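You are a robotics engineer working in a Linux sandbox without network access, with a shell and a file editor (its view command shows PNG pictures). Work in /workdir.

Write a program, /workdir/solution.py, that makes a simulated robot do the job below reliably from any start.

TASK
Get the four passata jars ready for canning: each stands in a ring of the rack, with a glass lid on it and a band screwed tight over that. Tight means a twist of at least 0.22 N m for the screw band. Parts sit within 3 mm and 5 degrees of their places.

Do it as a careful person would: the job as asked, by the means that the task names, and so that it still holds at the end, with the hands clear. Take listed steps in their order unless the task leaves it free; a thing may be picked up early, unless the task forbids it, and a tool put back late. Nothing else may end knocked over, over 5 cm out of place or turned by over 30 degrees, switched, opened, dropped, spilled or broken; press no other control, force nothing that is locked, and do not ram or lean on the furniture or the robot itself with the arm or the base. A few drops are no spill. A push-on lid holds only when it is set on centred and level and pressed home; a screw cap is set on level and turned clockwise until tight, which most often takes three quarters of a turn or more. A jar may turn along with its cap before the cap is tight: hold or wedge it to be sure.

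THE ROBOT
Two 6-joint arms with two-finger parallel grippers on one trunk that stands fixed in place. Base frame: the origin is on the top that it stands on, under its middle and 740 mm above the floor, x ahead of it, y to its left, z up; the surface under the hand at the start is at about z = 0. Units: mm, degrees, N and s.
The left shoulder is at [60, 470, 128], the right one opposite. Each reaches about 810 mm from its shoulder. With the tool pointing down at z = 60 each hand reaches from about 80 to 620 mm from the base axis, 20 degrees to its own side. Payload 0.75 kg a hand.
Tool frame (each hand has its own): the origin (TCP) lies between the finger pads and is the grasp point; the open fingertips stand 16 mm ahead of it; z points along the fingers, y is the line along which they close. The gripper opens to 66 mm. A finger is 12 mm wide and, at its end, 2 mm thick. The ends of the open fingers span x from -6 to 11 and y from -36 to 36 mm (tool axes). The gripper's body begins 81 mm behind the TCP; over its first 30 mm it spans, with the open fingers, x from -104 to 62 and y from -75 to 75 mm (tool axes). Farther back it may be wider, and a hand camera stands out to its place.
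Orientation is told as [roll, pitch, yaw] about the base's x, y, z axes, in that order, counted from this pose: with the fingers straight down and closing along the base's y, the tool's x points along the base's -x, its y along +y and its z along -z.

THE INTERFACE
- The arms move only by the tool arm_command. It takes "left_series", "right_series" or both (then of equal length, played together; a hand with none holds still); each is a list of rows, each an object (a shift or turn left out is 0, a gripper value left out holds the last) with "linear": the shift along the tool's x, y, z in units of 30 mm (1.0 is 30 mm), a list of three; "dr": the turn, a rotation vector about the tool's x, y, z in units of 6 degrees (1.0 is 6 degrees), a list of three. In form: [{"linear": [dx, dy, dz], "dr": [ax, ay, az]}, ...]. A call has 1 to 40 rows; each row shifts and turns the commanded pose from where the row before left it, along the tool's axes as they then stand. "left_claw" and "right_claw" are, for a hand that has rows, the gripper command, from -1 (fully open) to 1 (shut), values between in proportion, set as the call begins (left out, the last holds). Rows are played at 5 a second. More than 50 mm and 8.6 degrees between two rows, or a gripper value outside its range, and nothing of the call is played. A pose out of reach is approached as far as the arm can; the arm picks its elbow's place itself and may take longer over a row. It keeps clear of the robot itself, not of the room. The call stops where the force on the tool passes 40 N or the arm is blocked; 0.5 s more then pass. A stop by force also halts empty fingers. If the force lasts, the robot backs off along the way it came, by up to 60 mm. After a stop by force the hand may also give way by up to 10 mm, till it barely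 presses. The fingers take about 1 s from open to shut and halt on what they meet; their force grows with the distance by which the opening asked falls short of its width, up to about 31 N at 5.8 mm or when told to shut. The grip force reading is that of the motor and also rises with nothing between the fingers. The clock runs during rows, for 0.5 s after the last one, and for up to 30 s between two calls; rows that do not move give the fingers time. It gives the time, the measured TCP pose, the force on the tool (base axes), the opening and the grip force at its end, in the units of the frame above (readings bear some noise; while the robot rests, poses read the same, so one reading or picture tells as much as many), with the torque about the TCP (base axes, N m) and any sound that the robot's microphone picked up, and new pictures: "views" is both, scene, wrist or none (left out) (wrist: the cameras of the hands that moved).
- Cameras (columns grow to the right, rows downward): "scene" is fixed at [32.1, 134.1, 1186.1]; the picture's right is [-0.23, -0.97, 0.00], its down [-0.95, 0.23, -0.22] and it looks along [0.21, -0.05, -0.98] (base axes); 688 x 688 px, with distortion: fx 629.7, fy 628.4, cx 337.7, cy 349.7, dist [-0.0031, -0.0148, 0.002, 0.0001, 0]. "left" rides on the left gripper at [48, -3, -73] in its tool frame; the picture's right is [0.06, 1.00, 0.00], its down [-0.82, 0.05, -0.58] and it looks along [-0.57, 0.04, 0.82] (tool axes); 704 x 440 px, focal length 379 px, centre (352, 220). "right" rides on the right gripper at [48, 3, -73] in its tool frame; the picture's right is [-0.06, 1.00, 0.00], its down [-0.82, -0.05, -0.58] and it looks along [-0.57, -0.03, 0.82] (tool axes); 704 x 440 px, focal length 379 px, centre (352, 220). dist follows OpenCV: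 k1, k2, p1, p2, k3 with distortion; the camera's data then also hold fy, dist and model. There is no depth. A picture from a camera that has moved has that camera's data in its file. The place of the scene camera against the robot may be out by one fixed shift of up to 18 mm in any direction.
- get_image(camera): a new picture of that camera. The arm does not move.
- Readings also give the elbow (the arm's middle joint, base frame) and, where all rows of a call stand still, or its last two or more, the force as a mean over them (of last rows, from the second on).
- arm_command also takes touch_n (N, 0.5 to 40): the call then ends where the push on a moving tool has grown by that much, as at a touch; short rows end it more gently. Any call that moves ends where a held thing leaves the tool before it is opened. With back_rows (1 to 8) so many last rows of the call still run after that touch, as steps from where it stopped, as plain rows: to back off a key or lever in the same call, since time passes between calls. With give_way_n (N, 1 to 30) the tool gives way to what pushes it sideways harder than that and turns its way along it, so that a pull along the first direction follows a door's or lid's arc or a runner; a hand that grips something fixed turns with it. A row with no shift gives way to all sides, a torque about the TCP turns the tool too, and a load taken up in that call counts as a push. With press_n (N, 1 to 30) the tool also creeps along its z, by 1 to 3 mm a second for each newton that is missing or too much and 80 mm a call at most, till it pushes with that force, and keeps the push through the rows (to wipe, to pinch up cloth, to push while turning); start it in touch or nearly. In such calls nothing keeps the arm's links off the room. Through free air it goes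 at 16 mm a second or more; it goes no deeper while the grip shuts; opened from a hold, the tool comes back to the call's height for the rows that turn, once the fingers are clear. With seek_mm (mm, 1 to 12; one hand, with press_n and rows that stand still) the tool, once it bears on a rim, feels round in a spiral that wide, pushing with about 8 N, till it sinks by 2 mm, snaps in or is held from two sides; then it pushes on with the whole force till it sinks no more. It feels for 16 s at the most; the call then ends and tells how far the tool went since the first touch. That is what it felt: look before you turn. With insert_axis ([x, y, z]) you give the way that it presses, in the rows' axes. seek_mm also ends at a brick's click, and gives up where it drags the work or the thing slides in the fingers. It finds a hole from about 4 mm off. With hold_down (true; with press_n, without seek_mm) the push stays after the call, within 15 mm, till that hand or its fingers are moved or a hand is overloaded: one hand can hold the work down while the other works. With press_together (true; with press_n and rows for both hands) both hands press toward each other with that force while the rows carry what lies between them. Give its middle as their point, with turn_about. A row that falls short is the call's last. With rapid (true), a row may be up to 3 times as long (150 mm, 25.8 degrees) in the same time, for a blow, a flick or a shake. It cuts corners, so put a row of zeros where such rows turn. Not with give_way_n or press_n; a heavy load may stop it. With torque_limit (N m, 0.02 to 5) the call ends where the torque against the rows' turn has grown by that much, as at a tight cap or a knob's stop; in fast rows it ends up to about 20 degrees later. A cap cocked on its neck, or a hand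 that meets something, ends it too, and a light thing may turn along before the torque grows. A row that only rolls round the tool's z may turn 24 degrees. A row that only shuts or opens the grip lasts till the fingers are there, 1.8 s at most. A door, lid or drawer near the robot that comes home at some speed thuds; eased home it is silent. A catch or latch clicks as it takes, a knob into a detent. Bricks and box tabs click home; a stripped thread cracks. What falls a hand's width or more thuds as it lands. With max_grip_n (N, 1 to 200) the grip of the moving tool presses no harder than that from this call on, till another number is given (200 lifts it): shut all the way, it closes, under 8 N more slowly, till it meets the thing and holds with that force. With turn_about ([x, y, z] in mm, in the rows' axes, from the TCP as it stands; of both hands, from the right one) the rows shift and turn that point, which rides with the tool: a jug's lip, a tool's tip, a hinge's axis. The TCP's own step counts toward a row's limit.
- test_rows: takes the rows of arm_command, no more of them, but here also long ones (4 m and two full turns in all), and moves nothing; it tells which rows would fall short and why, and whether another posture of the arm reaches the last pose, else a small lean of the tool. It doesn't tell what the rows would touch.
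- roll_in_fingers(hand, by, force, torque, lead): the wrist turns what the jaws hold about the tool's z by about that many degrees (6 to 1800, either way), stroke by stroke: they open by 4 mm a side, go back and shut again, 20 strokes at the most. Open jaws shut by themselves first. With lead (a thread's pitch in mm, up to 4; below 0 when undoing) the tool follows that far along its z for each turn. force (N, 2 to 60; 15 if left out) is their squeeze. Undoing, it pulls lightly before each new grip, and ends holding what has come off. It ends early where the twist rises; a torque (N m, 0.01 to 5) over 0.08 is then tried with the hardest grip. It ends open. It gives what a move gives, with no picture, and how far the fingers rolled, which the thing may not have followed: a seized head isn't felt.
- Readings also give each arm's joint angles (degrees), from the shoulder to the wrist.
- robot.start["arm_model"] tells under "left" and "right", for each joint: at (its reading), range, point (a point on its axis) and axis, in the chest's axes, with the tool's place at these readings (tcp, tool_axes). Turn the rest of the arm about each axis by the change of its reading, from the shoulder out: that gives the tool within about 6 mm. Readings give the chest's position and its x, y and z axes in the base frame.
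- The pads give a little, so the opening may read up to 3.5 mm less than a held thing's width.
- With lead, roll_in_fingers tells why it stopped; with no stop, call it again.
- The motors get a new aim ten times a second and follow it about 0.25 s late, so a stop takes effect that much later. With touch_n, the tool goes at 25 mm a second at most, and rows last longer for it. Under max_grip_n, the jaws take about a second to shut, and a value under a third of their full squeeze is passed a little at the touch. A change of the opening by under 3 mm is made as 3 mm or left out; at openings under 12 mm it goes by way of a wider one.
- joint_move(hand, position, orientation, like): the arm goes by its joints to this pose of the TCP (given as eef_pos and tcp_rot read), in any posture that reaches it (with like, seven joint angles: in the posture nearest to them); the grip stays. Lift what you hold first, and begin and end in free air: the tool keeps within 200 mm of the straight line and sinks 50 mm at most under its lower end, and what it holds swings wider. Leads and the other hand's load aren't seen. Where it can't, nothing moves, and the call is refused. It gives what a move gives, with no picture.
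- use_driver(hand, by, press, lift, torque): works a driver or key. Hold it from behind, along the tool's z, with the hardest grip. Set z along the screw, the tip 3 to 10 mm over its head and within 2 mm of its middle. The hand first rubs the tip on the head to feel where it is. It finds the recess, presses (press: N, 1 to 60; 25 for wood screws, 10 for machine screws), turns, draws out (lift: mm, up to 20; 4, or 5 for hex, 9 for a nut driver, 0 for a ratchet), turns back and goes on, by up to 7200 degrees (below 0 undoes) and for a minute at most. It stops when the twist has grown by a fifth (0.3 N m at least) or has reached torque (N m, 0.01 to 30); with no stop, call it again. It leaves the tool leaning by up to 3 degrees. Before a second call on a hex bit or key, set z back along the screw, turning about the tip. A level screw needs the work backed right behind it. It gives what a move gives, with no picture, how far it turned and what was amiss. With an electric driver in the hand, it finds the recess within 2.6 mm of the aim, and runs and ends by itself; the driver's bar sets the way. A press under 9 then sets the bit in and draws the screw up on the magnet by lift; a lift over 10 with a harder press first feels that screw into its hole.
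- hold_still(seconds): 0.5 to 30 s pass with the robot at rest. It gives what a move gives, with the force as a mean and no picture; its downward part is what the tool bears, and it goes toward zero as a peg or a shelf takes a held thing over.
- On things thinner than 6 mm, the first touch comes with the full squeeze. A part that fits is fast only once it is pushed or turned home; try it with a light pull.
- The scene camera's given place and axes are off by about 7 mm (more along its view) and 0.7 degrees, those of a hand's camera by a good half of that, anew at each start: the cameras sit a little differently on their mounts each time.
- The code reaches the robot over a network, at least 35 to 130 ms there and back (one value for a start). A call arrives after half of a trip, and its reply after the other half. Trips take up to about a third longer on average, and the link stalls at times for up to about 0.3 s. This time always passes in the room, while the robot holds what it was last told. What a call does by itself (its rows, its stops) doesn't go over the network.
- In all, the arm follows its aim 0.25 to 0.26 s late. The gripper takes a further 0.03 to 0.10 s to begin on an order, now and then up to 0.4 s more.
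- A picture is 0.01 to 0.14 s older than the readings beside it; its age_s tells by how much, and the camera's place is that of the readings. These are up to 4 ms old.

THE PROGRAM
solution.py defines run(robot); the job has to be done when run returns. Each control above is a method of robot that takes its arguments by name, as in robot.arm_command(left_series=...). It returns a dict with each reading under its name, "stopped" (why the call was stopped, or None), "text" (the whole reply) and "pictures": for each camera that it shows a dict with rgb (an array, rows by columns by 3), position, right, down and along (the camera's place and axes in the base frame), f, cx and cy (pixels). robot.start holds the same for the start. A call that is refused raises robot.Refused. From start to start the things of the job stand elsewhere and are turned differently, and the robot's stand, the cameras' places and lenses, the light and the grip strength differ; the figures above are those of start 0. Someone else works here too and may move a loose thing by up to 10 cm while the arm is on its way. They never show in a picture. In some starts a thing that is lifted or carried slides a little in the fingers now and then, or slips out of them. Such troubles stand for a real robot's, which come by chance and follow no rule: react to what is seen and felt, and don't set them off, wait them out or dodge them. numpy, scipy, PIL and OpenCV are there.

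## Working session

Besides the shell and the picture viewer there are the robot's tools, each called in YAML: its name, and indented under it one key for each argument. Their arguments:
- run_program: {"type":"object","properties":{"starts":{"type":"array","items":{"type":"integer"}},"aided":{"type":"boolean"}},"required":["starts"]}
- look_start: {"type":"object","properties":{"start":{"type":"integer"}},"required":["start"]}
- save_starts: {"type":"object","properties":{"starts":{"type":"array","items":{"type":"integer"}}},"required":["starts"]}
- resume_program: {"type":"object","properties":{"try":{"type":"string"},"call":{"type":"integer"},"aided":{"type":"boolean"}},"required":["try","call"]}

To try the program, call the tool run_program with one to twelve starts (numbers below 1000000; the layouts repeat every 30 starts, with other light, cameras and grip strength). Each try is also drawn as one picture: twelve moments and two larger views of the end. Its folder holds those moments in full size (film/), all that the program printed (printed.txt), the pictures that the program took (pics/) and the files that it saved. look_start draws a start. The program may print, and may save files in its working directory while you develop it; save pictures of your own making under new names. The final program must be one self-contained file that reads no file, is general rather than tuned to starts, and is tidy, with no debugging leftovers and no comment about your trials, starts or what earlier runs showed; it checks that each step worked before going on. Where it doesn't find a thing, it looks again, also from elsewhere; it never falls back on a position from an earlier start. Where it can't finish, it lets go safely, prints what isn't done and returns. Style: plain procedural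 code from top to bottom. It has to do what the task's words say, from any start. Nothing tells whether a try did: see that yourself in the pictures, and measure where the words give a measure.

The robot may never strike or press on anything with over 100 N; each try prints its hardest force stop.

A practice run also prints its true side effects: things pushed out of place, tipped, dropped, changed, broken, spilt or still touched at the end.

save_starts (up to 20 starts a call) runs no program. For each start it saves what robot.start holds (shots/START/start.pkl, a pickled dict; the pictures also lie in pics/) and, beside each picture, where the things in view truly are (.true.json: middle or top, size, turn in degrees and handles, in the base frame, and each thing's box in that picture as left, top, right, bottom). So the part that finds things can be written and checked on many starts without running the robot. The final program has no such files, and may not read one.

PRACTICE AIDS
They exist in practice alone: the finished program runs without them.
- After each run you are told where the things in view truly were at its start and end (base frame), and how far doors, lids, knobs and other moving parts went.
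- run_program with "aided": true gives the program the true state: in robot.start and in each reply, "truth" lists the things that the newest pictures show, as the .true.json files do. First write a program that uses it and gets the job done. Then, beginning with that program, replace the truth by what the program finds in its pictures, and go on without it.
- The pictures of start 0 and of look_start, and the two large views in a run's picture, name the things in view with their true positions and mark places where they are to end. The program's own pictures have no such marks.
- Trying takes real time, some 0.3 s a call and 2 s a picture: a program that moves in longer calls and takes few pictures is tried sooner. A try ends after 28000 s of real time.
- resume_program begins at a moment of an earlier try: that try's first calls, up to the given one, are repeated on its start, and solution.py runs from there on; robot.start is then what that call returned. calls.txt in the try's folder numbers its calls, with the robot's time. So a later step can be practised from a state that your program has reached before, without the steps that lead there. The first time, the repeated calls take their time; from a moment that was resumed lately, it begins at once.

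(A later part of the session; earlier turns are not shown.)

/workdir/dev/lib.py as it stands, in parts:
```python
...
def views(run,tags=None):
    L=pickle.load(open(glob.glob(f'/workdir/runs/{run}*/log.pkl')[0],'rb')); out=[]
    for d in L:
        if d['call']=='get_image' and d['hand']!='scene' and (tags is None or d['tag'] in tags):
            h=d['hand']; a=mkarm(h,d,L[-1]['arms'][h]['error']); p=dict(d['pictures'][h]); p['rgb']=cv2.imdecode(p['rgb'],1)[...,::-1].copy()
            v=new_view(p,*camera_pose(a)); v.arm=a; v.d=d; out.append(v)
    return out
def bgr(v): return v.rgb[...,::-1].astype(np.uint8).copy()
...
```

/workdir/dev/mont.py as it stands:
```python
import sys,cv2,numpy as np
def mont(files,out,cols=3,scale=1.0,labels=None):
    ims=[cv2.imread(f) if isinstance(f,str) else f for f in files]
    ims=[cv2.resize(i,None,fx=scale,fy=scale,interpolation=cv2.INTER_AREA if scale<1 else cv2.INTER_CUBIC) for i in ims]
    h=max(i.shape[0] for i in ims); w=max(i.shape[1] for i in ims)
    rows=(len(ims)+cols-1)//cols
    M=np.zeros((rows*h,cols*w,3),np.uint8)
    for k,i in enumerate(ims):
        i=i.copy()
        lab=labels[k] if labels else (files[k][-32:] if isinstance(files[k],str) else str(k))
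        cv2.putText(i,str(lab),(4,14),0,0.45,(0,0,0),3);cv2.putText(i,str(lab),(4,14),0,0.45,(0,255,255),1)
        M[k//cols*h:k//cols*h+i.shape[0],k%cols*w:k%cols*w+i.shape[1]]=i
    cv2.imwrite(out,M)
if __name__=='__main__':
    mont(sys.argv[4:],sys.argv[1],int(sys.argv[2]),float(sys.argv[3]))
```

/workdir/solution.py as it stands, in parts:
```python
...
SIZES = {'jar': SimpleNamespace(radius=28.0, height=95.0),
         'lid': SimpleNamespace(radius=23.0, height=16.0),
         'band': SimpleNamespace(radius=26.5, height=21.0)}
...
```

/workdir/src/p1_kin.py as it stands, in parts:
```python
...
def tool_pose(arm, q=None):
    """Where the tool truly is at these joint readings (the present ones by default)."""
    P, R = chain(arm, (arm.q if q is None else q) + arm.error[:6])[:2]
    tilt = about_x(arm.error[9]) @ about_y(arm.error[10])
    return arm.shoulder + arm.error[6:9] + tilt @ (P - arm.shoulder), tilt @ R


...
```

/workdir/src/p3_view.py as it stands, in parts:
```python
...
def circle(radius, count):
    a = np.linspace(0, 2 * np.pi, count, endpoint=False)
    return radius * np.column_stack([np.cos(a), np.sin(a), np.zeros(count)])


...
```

```bash
cd /workdir; cat dev/harness.py; cat dev/lib.py; cat /tmp/tail.py; cat dev/t7.py
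```

```text
# ================= dev harness
import pickle, time, traceback, sys
np.set_printoptions(precision=2,suppress=True,linewidth=170)
LOG=[]; ARMS=[]; DEV=SimpleNamespace(tag='',truth=[],time=0,last=None,n=0)
def note(**kw): LOG[-1].update(kw)
class Spy:
    def __init__(s,robot): s._r=robot; s.start=robot.start; s.Refused=robot.Refused; s._keep('start',{},robot.start)
    def _keep(s,name,kw,r):
        d={k:v for k,v in r.items() if k!='pictures'}
        d['pictures']={c:{a:(cv2.imencode('.png',b[...,::-1])[1] if a=='rgb' else b) for a,b in p.items()} for c,p in (r.get('pictures') or {}).items()}
        f=sys._getframe(2); st=[]
        while f and len(st)<9: st.append(f.f_code.co_name); f=f.f_back
        d.update(call=name,n=DEV.n,kw={k:v for k,v in kw.items() if 'series' not in k},hand=kw.get('hand') or kw.get('camera') or ('left' if 'left_series' in kw else 'right'),tag=DEV.tag,stack=st,
                 arms={a.name:dict(q=a.q.copy(),error=a.error.copy(),lens=a.lens,lens_axes=a.lens_axes,bias=a.bias.copy(),load=a.load,held=a.held and a.held.kind,opening=a.opening) for a in ARMS})
        LOG.append(d); DEV.n+=1
        if r.get('truth'): DEV.truth=r['truth']
        if 'time' in r: DEV.time=r['time']
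        if name!='get_image': DEV.last=r
        if r.get('stopped'): print('  STOP t',DEV.time,'call',DEV.n-1,st[:6],r['stopped'][:160])
        snd=[l for l in r.get('text','').split('\n') if 'sound' in l.lower() or 'microphone' in l.lower()]
        if snd: print('  SOUND t',DEV.time,snd)
    def __getattr__(s,name):
        def call(**kw):
            r=getattr(s._r,name)(**kw); s._keep(name,kw,r); return r
        return call
_new_arm=new_arm
def new_arm(robot,name):
    a=_new_arm(robot,name); ARMS.append(a); return a
_follow=follow
def follow(arm,path,**o):
    q0=arm.q.copy(); ok=_follow(arm,path,**o)
    prev=np.array([q0]+list(path)); d=np.diff(prev,axis=0); lead=np.zeros(6)
    for x in d: lead=np.where(abs(x)>1e-4,np.clip(x/5e-4,-1,1),lead)
    note(goal=path[-1],q=arm.q.copy(),lead=lead,dq=path[-1]-q0,tau=joint_loads(arm,path[-1])); return ok
def guarded(fn):
    def run(robot):
        try: fn(Spy(robot))
        except BaseException: traceback.print_exc(file=sys.stdout)
        finally: pickle.dump(LOG,open('log.pkl','wb'))
    return run
def truth_near(p,r=45,kinds=('jar','lid','band')):
    return [t for t in DEV.truth if any(k in t['name'] for k in kinds) and length(np.array(t['centre'][:2])-p[:2])<r]
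def tstr(T): return ' | '.join('%s %s y%d t%d %s'%(t['name'].split()[-1],[int(v) for v in t['centre']],t['yaw'],t['tilt'],[int(v) for v in t['foot_top_z']]) for t in T)
import glob,pickle,json,sys,time
exec(''.join(open(f).read() for f in sorted(glob.glob('/workdir/src/p*.py'))))
np.set_printoptions(precision=2,suppress=True,linewidth=170)
sys.path.insert(0,'/workdir/dev')
from mont import mont
from lay import things as true_things
def shot(s): return pickle.load(open(f'/workdir/shots/{s}/start.pkl','rb'))
def load(run):
    L=pickle.load(open(glob.glob(f'/workdir/runs/{run}*/log.pkl')[0],'rb'))
    for d in L:
        for c,p in d.get('pictures',{}).items(): p['rgb']=cv2.imdecode(p['rgb'],1)[...,::-1].copy()
    return L
def pview(p): return new_view(p,np.array(p['position'],float),picture_axes(p))
def mkarm(h,d,err=None):
    s=1 if h=='right' else -1; a=d['arms'][h]
    return SimpleNamespace(name=h,sign=s,shoulder=np.array([60.,-470*s,128]),q=a['q'],error=a['error'] if err is None else err,lens=a['lens'],lens_axes=a['lens_axes'],load=0,bias=np.zeros(6),opening=a.get('opening',66),held=None)
def views(run,tags=None):
    L=pickle.load(open(glob.glob(f'/workdir/runs/{run}*/log.pkl')[0],'rb')); out=[]
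    for d in L:
        if d['call']=='get_image' and d['hand']!='scene' and (tags is None or d['tag'] in tags):
            h=d['hand']; a=mkarm(h,d,L[-1]['arms'][h]['error']); p=dict(d['pictures'][h]); p['rgb']=cv2.imdecode(p['rgb'],1)[...,::-1].copy()
            v=new_view(p,*camera_pose(a)); v.arm=a; v.d=d; out.append(v)
    return out
def bgr(v): return v.rgb[...,::-1].astype(np.uint8).copy()
def all_truth(V):
    T=[]
    for v in V:
        for t in v.d.get('truth',[]):
            if not any(length(np.array(t['centre'])-u['centre'])<5 for u in T): T.append(t)
    return T
def rigid(A,B):
    a,b=A.mean(0),B.mean(0); H=(A-a).T@(B-b); th=np.arctan2(H[0,1]-H[1,0],H[0,0]+H[1,1]); R=about_z(th)[:2,:2]
    return R,b-R@a,th
@guarded
def run(robot):
    arms=[new_arm(robot,n) for n in('left','right')]
    table=SimpleNamespace(surveyed=False,parts=[],backdrop=[],rack=None,yaw=0.)
    for a in arms: park(a,table)
    DEV.tag='cal'; calibrate(arms,table)
    DEV.tag='survey'; T=[]
    for a in arms:
        for r,b in SURVEY_POSES:
            travel(a,pose_beside(a,b*DEG,r,270,-12*DEG),obstacles(table)); hand_view(a)
            for t in DEV.truth:
                if not any(length(np.array(t['centre'])-u['centre'])<5 for u in T): T.append(t)
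        park(a,table)
    for t in T:
        k=t['name'].split()[-1]
        if k in SIZES: table.parts.append(SimpleNamespace(kind=k,place=at_height(t['centre'],SIZES[k].height),id=len(table.parts)))
        if k=='leaflet': table.backdrop=slope_columns((t['centre'][0]-105,t['centre'][1]+y) for y in range(-210,211,35))
    if not table.backdrop: table.backdrop=slope_columns((480,y) for y in range(-240,380,35))
    table.surveyed=True
    print('t',DEV.time,len(table.parts),'parts')
    for a in arms:
        for p in [p for p in table.parts if (p.place[1]>0)==(a.name=='left')]:
          try:
            DEV.tag='look'; cols=obstacles(table,p); gz={'jar':92,'lid':19,'band':21}[p.kind]; G=at_height(p.place,gz)
            opts=[(clearance(hand_points(a,G,hand_axes(a,G,r*DEG)),cols).clip(None,25)-abs(r)*.02,r) for r in range(-150,151,15) if joints_for(a,G+UP*60,hand_axes(a,G,r*DEG)) is not None]
            if not opts: print('no reach',p.place); continue
            R=hand_axes(a,G,max(opts)[1]*DEG)
            travel(a,joints_for(a,G+UP*60,R),obstacles(table)); hand_view(a)
            t=truth_near(G,20)
            if not t: print('MOVED t',DEV.time,p.kind,p.place,tstr(truth_near(G,130))); continue
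            settle(a,G,R,1.5,8); set_fingers(a,0); gap=a.gap
            DEV.tag='held'; a.load=3. if p.kind=='jar' else 0
            move(a,line_path(a,G+UP*60,R)); hand_view(a)
            def rel():
                t=truth_near(tool_pose(a)[0],150,[p.kind]); t.sort(key=lambda t:length(np.array(t['centre'])-tool_pose(a)[0]))
                P,Rr=tool_pose(a); return (np.round(Rr.T@(t[0]['centre']-P)).tolist(),t[0]['tilt']) if t else None
            r1=rel(); q=a.q.copy()
            hi=raised(a,q,gz+125); move(a,joint_path(a,q,hi)); far=hi+[a.sign*.3,0,0,0,0,0]
            if path_clearance(a,joint_path(a,hi,far),obstacles(table))<25: far=hi-[a.sign*.2,0,0,0,0,0]
            move(a,joint_path(a,hi,far)); move(a,joint_path(a,far,hi)); move(a,joint_path(a,hi,q)); hand_view(a); r2=rel()
            print('t',DEV.time,p.kind,G[:2],'clear %.0f'%max(opts)[0],'gap',gap,a.gap,r1,r2)
            a.load=0
            settle(a,G,R,2.5,8); set_fingers(a,66); move(a,line_path(a,G+UP*60,R))
          except Trouble as e:
            print('TROUBLE',p.kind,p.place,tool_pose(a)[0],a.gap,str(e)[:200]); a.load=0
            DEV.tag='drop'; set_fingers(a,66); move(a,joint_path(a,a.q,raised(a,a.q,200))); hand_view(a); print(tstr(truth_near(tool_pose(a)[0],200)))
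        park(a,table)
from lib import *
for run in sorted(glob.glob('/workdir/runs/01[45]*')):
    V=views(run[14:],['survey']); T=[t for t in all_truth(V) if t['name'].split()[-1] in SIZES]
    t0=time.time(); P=spot_parts(V,np.array([-120.,-750]),np.array([700.,750])); dt=time.time()-t0
    m=[];fp=[]
    for p in P:
        c=[t for t in T if p.kind in t['name'] and length(p.place[:2]-t['centre'][:2])<30]
        if c: m.append((p,c[0]))
        else: fp.append((p.kind,p.place[:2],round(float(p.score),2)))
    A=np.array([p.place[:2] for p,t in m]);B=np.array([t['centre'][:2] for p,t in m]); R,t,th=rigid(A,B); e=length(A@R.T+t-B)
    print(run[14:],len(m),len(T),'%.1fs'%dt,'shift',(B-A).mean(0),'%.2f'%(th/DEG),*['%s%.1f/%.0f'%(p.kind[0],p.score,x) for (p,t),x in zip(m,e)],'FP',fp)
```

```bash
cd /workdir; cat dev/t9.py; cat dev/mont.py; cat > /tmp/a.py <<'E'
import sys; sys.path.insert(0,'/workdir/dev')
from lib import *
V=views('015_start13',['look','held'])
print(len(V))
fs=[]
for i,v in enumerate(V):
    P,R=tool_pose(v.arm)
    print(i,v.d['tag'],v.arm.name,P)
    cv2.imwrite(f'/tmp/v{i}.png',bgr(v))
print(V[0].d['truth'][:3])
E
python3 /tmp/a.py; sed -n 1,40p runs/015_start13/printed.txt
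```

```text
from lib import *
ims=[]
for run in ('014_start1','014_start5','014_start20','014_start12','014_start3','015_start13'):
    V=views(run,['survey','cal']); g=plane_grid((-120,-750),(800,750),0,3)
    free=np.zeros(g.shape[:2]); paper=free.copy()
    for v in V:
        px=project(v,g); ok=length((g-v.position)[...,:2])<1.3*v.position[2]
        free+=ok*sample(table_likeness(colours(v)),px); paper+=ok*sample(plate_likeness(v),px)
    ims.append((np.dstack([np.clip(free/2,0,1),paper/(paper+3*free+.3),paper/(paper+3*free+.3)])*255).astype('u1')[::-1,::-1])
mont(ims,'/workdir/view/a.png',3,1.2)
import sys,cv2,numpy as np
def mont(files,out,cols=3,scale=1.0,labels=None):
    ims=[cv2.imread(f) if isinstance(f,str) else f for f in files]
    ims=[cv2.resize(i,None,fx=scale,fy=scale,interpolation=cv2.INTER_AREA if scale<1 else cv2.INTER_CUBIC) for i in ims]
    h=max(i.shape[0] for i in ims); w=max(i.shape[1] for i in ims)
    rows=(len(ims)+cols-1)//cols
    M=np.zeros((rows*h,cols*w,3),np.uint8)
    for k,i in enumerate(ims):
        i=i.copy()
        lab=labels[k] if labels else (files[k][-32:] if isinstance(files[k],str) else str(k))
        cv2.putText(i,str(lab),(4,14),0,0.45,(0,0,0),3);cv2.putText(i,str(lab),(4,14),0,0.45,(0,255,255),1)
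        M[k//cols*h:k//cols*h+i.shape[0],k%cols*w:k%cols*w+i.shape[1]]=i
    cv2.imwrite(out,M)
if __name__=='__main__':
    mont(sys.argv[4:],sys.argv[1],int(sys.argv[2]),float(sys.argv[3]))
34
0 look left [247.04 436.49 152.68]
1 held left [244.87 435.93 152.68]
2 held left [244.76 436.56 153.26]
3 look left [290.52 323.71 153.21]
4 held left [293.57 322.09 151.64]
5 held left [293.41 322.62 152.43]
6 look left [428.28 335.08 152.6 ]
7 held left [428.84 334.08 149.96]
8 held left [429.56 334.83 150.29]
9 look left [392.53 571.85 151.11]
10 held left [390.71 568.63 151.47]
11 held left [388.82 567.88 152.56]
12 look left [156.95 172.82  82.12]
13 look right [172.19 -60.79  76.37]
14 held right [171.59 -59.81  78.34]
15 held right [169.63 -59.45  78.7 ]
16 look right [ 201.06 -149.6    79.51]
17 held right [ 200.54 -150.59   79.13]
18 held right [ 200.79 -149.2    78.45]
19 look right [362.9  -45.98  82.72]
20 held right [361.37 -44.8   75.5 ]
21 held right [360.54 -45.02  74.93]
22 look right [ 284.47 -144.58   78.28]
23 held right [ 282.92 -147.8    77.22]
24 held right [ 282.76 -149.58   77.49]
25 look right [ 543.14 -347.95   83.92]
26 held right [ 545.68 -342.93   76.23]
27 held right [ 544.91 -343.41   76.03]
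28 look right [ 247.4  -277.02   80.73]
29 held right [ 248.62 -275.63   80.89]
30 held right [ 245.82 -278.54   80.85]
31 look right [ 527.15 -210.54   83.08]
32 held right [ 527.31 -211.26   77.95]
33 held right [ 522.97 -212.68   70.43]
[{'name': 'canning rack', 'centre': [369.0, 155.0, 31.0], 'size': [212.0, 204.0, 63.0], 'yaw': 84.0, 'tilt': 0, 'foot_top_z': [0.0, 63.0]}, {'name': 'passata jar', 'centre': [247.0, 435.0, 48.0], 'size': [56.0, 56.0, 95.0], 'yaw': 155.0, 'tilt': 0, 'foot_top_z': [0.0, 95.0]}, {'name': 'glass lid', 'centre': [171.0, -60.0, 8.0], 'size': [46.0, 46.0, 16.0], 'yaw': -121.0, 'tilt': 0, 'foot_top_z': [0.0, 16.0]}]
t 209.6 12 parts
t 228.4 jar [247. 435.] clear 25 gap 45.1 45.1 ([-0.0, 1.0, 45.0], 1) ([-1.0, 2.0, 45.0], 3)
t 254.6 jar [294. 322.] clear 25 gap 45.8 45.8 ([-2.0, 6.0, 45.0], 0) ([-2.0, 6.0, 45.0], 0)
t 282.8 jar [429. 335.] clear 25 gap 46.5 45.8 ([0.0, 6.0, 45.0], 1) ([-0.0, 5.0, 45.0], 1)
t 311.4 jar [391. 570.] clear 25 gap 45.1 45.1 ([-0.0, -5.0, 45.0], 1) ([-0.0, -5.0, 46.0], 1)
  STOP t 327.7 call 145 ['play', 'follow', 'follow', 'move', 'settle', 'run'] stopped in row 12 (left hand): the force on the tool passed its limit at 48 N (the readings are from after the stop); the commanded pose is now the measured one
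TROUBLE band [158. 175.  21.] [153.1  174.21  36.52] 66.1 the left arm was stopped: stopped in row 12 (left hand): the force on the tool passed its limit at 48 N (the readings are from after the stop); the commanded pose is now the measured one
band [159, 175, 11] y-38 t0 [0, 21]
t 363.5 lid [171. -60.] clear 25 gap 44.1 44.1 ([-0.0, -10.0, 11.0], 0) ([0.0, -10.0, 11.0], 0)
t 391.3 lid [ 200. -151.] clear 25 gap 44.4 44.4 ([-1.0, -8.0, 10.0], 0) ([-1.0, -9.0, 10.0], 0)
t 423.0 lid [363. -45.] clear 25 gap 44.1 44.1 ([-4.0, -9.0, 11.0], 0) ([-3.0, -9.0, 11.0], 1)
t 455.0 lid [ 285. -146.] clear 25 gap 44.1 44.1 ([0.0, -7.0, 10.0], 1) ([0.0, -7.0, 9.0], 1)
t 484.7 band [ 546. -343.] clear 25 gap 52.1 52.1 ([1.0, -5.0, 12.0], 1) ([0.0, -5.0, 12.0], 1)
t 512.9 band [ 248. -277.] clear 25 gap 51.8 51.8 ([0.0, -6.0, 11.0], 0) ([0.0, -8.0, 11.0], 1)
t 542.9 band [ 528. -211.] clear 25 gap 52.5 52.5 ([0.0, -6.0, 11.0], 1) ([0.0, -7.0, 10.0], 2)
```

View /workdir/start0/pics/000_scene.png

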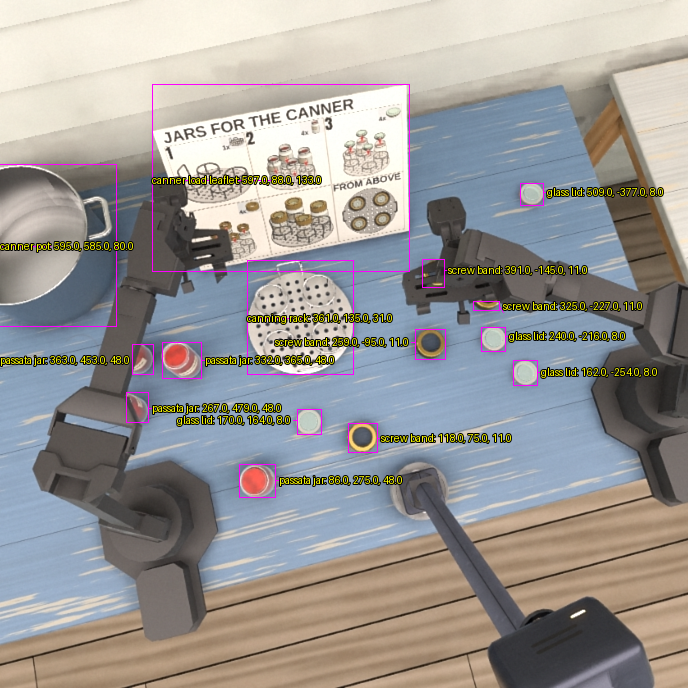

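```bash
cd /workdir; python3 dev/mont.py view/a.png 2 1.0 /tmp/v0.png /tmp/v1.png /tmp/v13.png /tmp/v14.png /tmp/v28.png /tmp/v29.png
```

```text
(no output)
```

View /workdir/view/a.png

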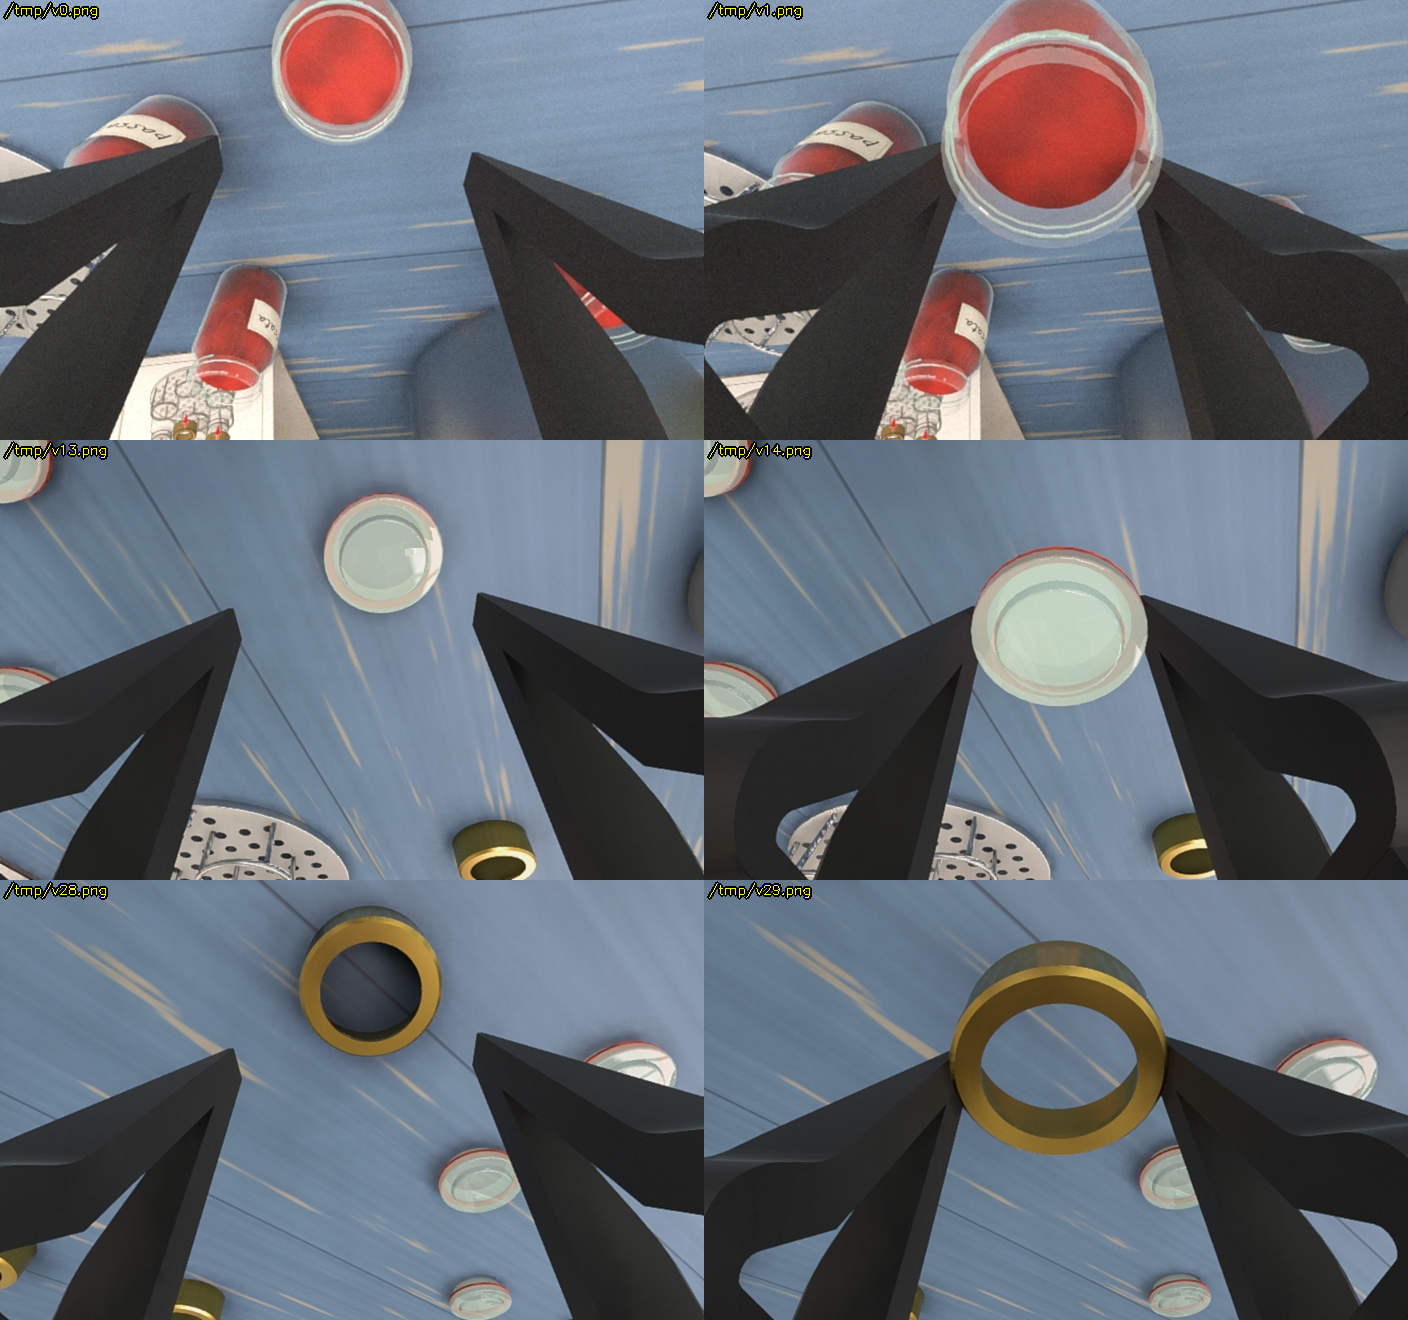

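```bash
cd /workdir; cat > /tmp/a.py <<'E'
import sys; sys.path.insert(0,'/workdir/dev')
from lib import *
I=[cv2.imread(f'/tmp/v{i}.png') for i in (0,1,13,14,28,29)]
box=[(341,75,90),(348,130,135),(383,112,75),(355,185,100),(371,100,85),(355,170,120)]
ims=[]
for im,(x,y,r) in zip(I,box):
    p=cv2.copyMakeBorder(im,60,60,60,60,cv2.BORDER_CONSTANT)[y-r+60:y+r+60,x-r+60:x+r+60]
    ims.append(cv2.resize(p,(500,500),interpolation=cv2.INTER_CUBIC))
mont([ims[i] for i in (0,2,4,1,3,5)],'/workdir/view/a.png',3)
E
python3 /tmp/a.py
```

```text
(no output)
```

View /workdir/view/a.png

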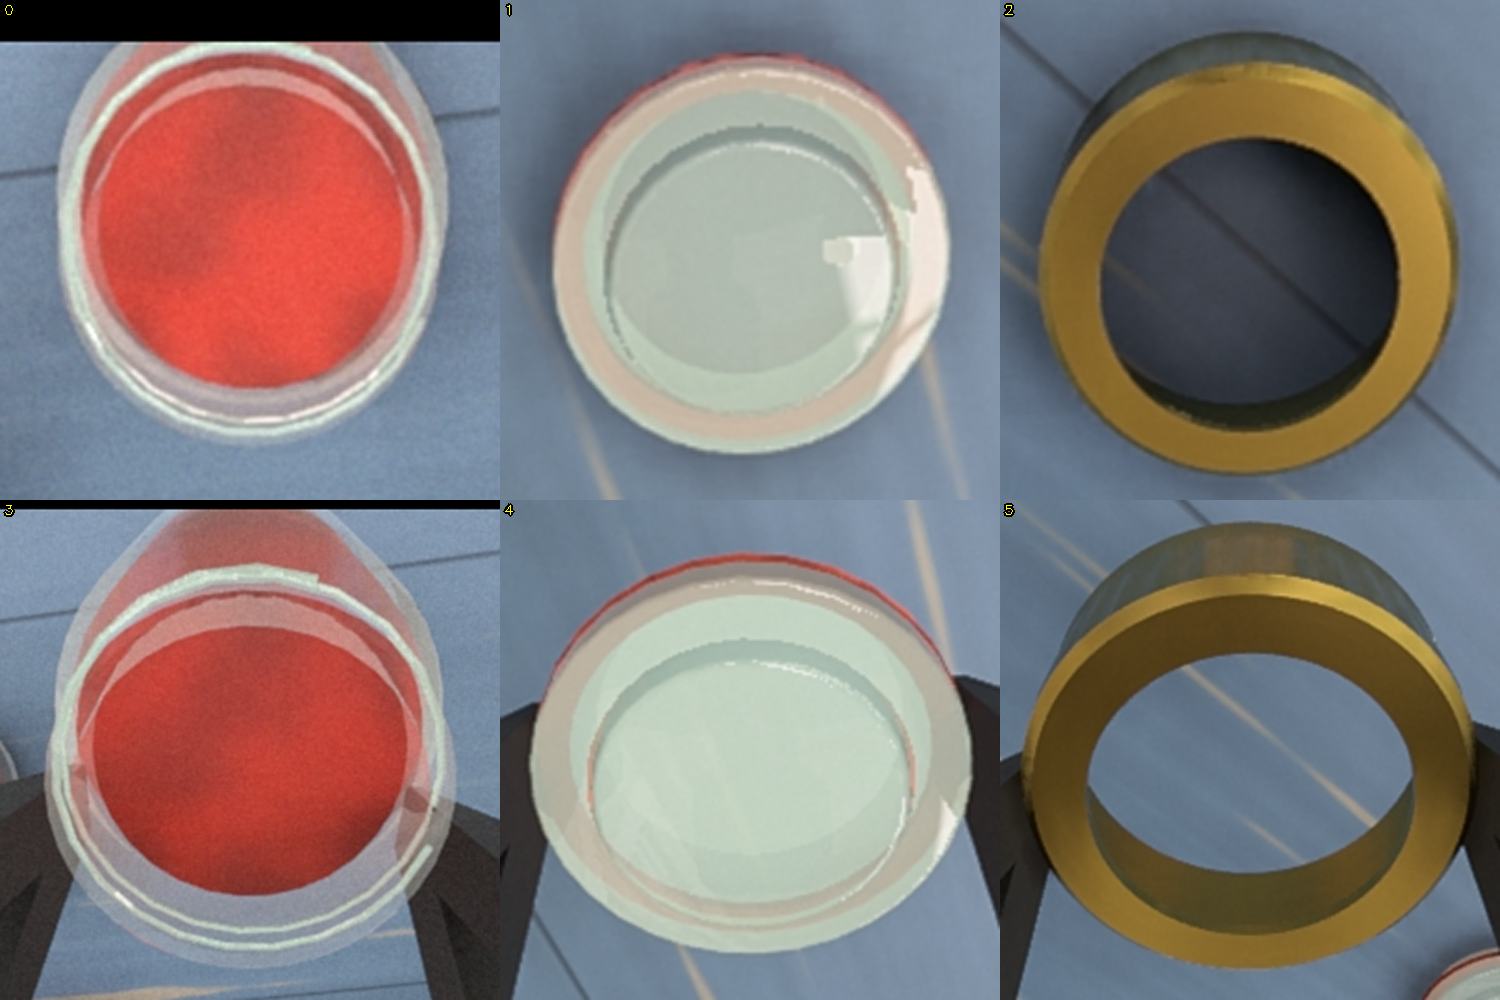

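```bash
cd /workdir; cat dev/lay.py | head -20; cat > /tmp/a.py <<'E'
import sys; sys.path.insert(0,'/workdir/dev')
from lib import *
ims=[]
for s in range(30):
    T=true_things(s); im=np.full((230,400,3),255,'u1')
    f=lambda p:(int(200-p[1]/4),int(200-p[0]/4))
    for y in(-470,470): cv2.circle(im,f((60,y)),26,(0,0,0),1); cv2.circle(im,f((60,y)),545//4,(200,200,200),1)
    cv2.circle(im,f((0,0)),13,(0,0,0),-1)
    for t in T:
        k=t['name'].split()[-1]; c=t['centre']
        if k in SIZES: cv2.circle(im,f(c),7,{'jar':(0,0,255),'lid':(0,180,0),'band':(0,200,230)}[k],-1)
        elif k=='rack': cv2.circle(im,f(c),26,(120,120,120),-1)
        else:
            b=cv2.boxPoints(((c[0],c[1]),(t['size'][0],t['size'][1]),t['yaw'])); cv2.polylines(im,[np.array([f(p) for p in b])],True,(255,0,0))
            if k=='pot' and s<12: print(s,t['centre'],t['size'],t['yaw'])
    ims.append(im)
mont(ims,'/workdir/view/a.png',5)
E
python3 /tmp/a.py
```

```text
import json,glob,numpy as np
def things(s):
    T={}
    for f in glob.glob(f'/workdir/shots/{s}/pics/*.true.json'):
        for t in json.load(open(f))['things']: T[(t['name'],tuple(t['centre']))]=t
    return list(T.values())
if __name__=='__main__':
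  SL,SR=np.array([60,470]),np.array([60,-470])
  for s in range(30):
    T=things(s); rk=[t for t in T if 'rack' in t['name']][0]
    c=np.array(rk['centre'][:2]); y=np.radians(rk['yaw']); R=np.array([[np.cos(y),-np.sin(y)],[np.sin(y),np.cos(y)]])
    rings=[c+R@[a,b] for a in(-46,46) for b in (-46,46)]
    rings.sort(key=lambda p:-p[1])
    d=lambda p:'%3d/%3d'%(np.linalg.norm(p-SL),np.linalg.norm(p-SR))
    cnt={k:[np.array(t['centre'][:2]) for t in T if k in t['name']] for k in('jar','lid','band')}
    print(s,c.astype(int),int(rk['yaw']),'rings',*[d(p) for p in rings],'|',*['%s%d:%s'%(k[0],len(v),''.join('B' if max(np.linalg.norm(p-SL),np.linalg.norm(p-SR))<565 else 'X' if min(np.linalg.norm(p-SL),np.linalg.norm(p-SR))>565 else 'L' if p[1]>0 else 'R' for p in v)) for k,v in cnt.items()],'minmax',int(min(min(np.linalg.norm(p-SL),np.linalg.norm(p-SR)) for v in cnt.values() for p in v)),int(max(min(np.linalg.norm(p-SL),np.linalg.norm(p-SR)) for v in cnt.values() for p in v)))
0 [595.0, 585.0, 80.0] [340.0, 260.0, 160.0] -90.0
9 [595.0, 385.0, 80.0] [340.0, 260.0, 160.0] -90.0
```

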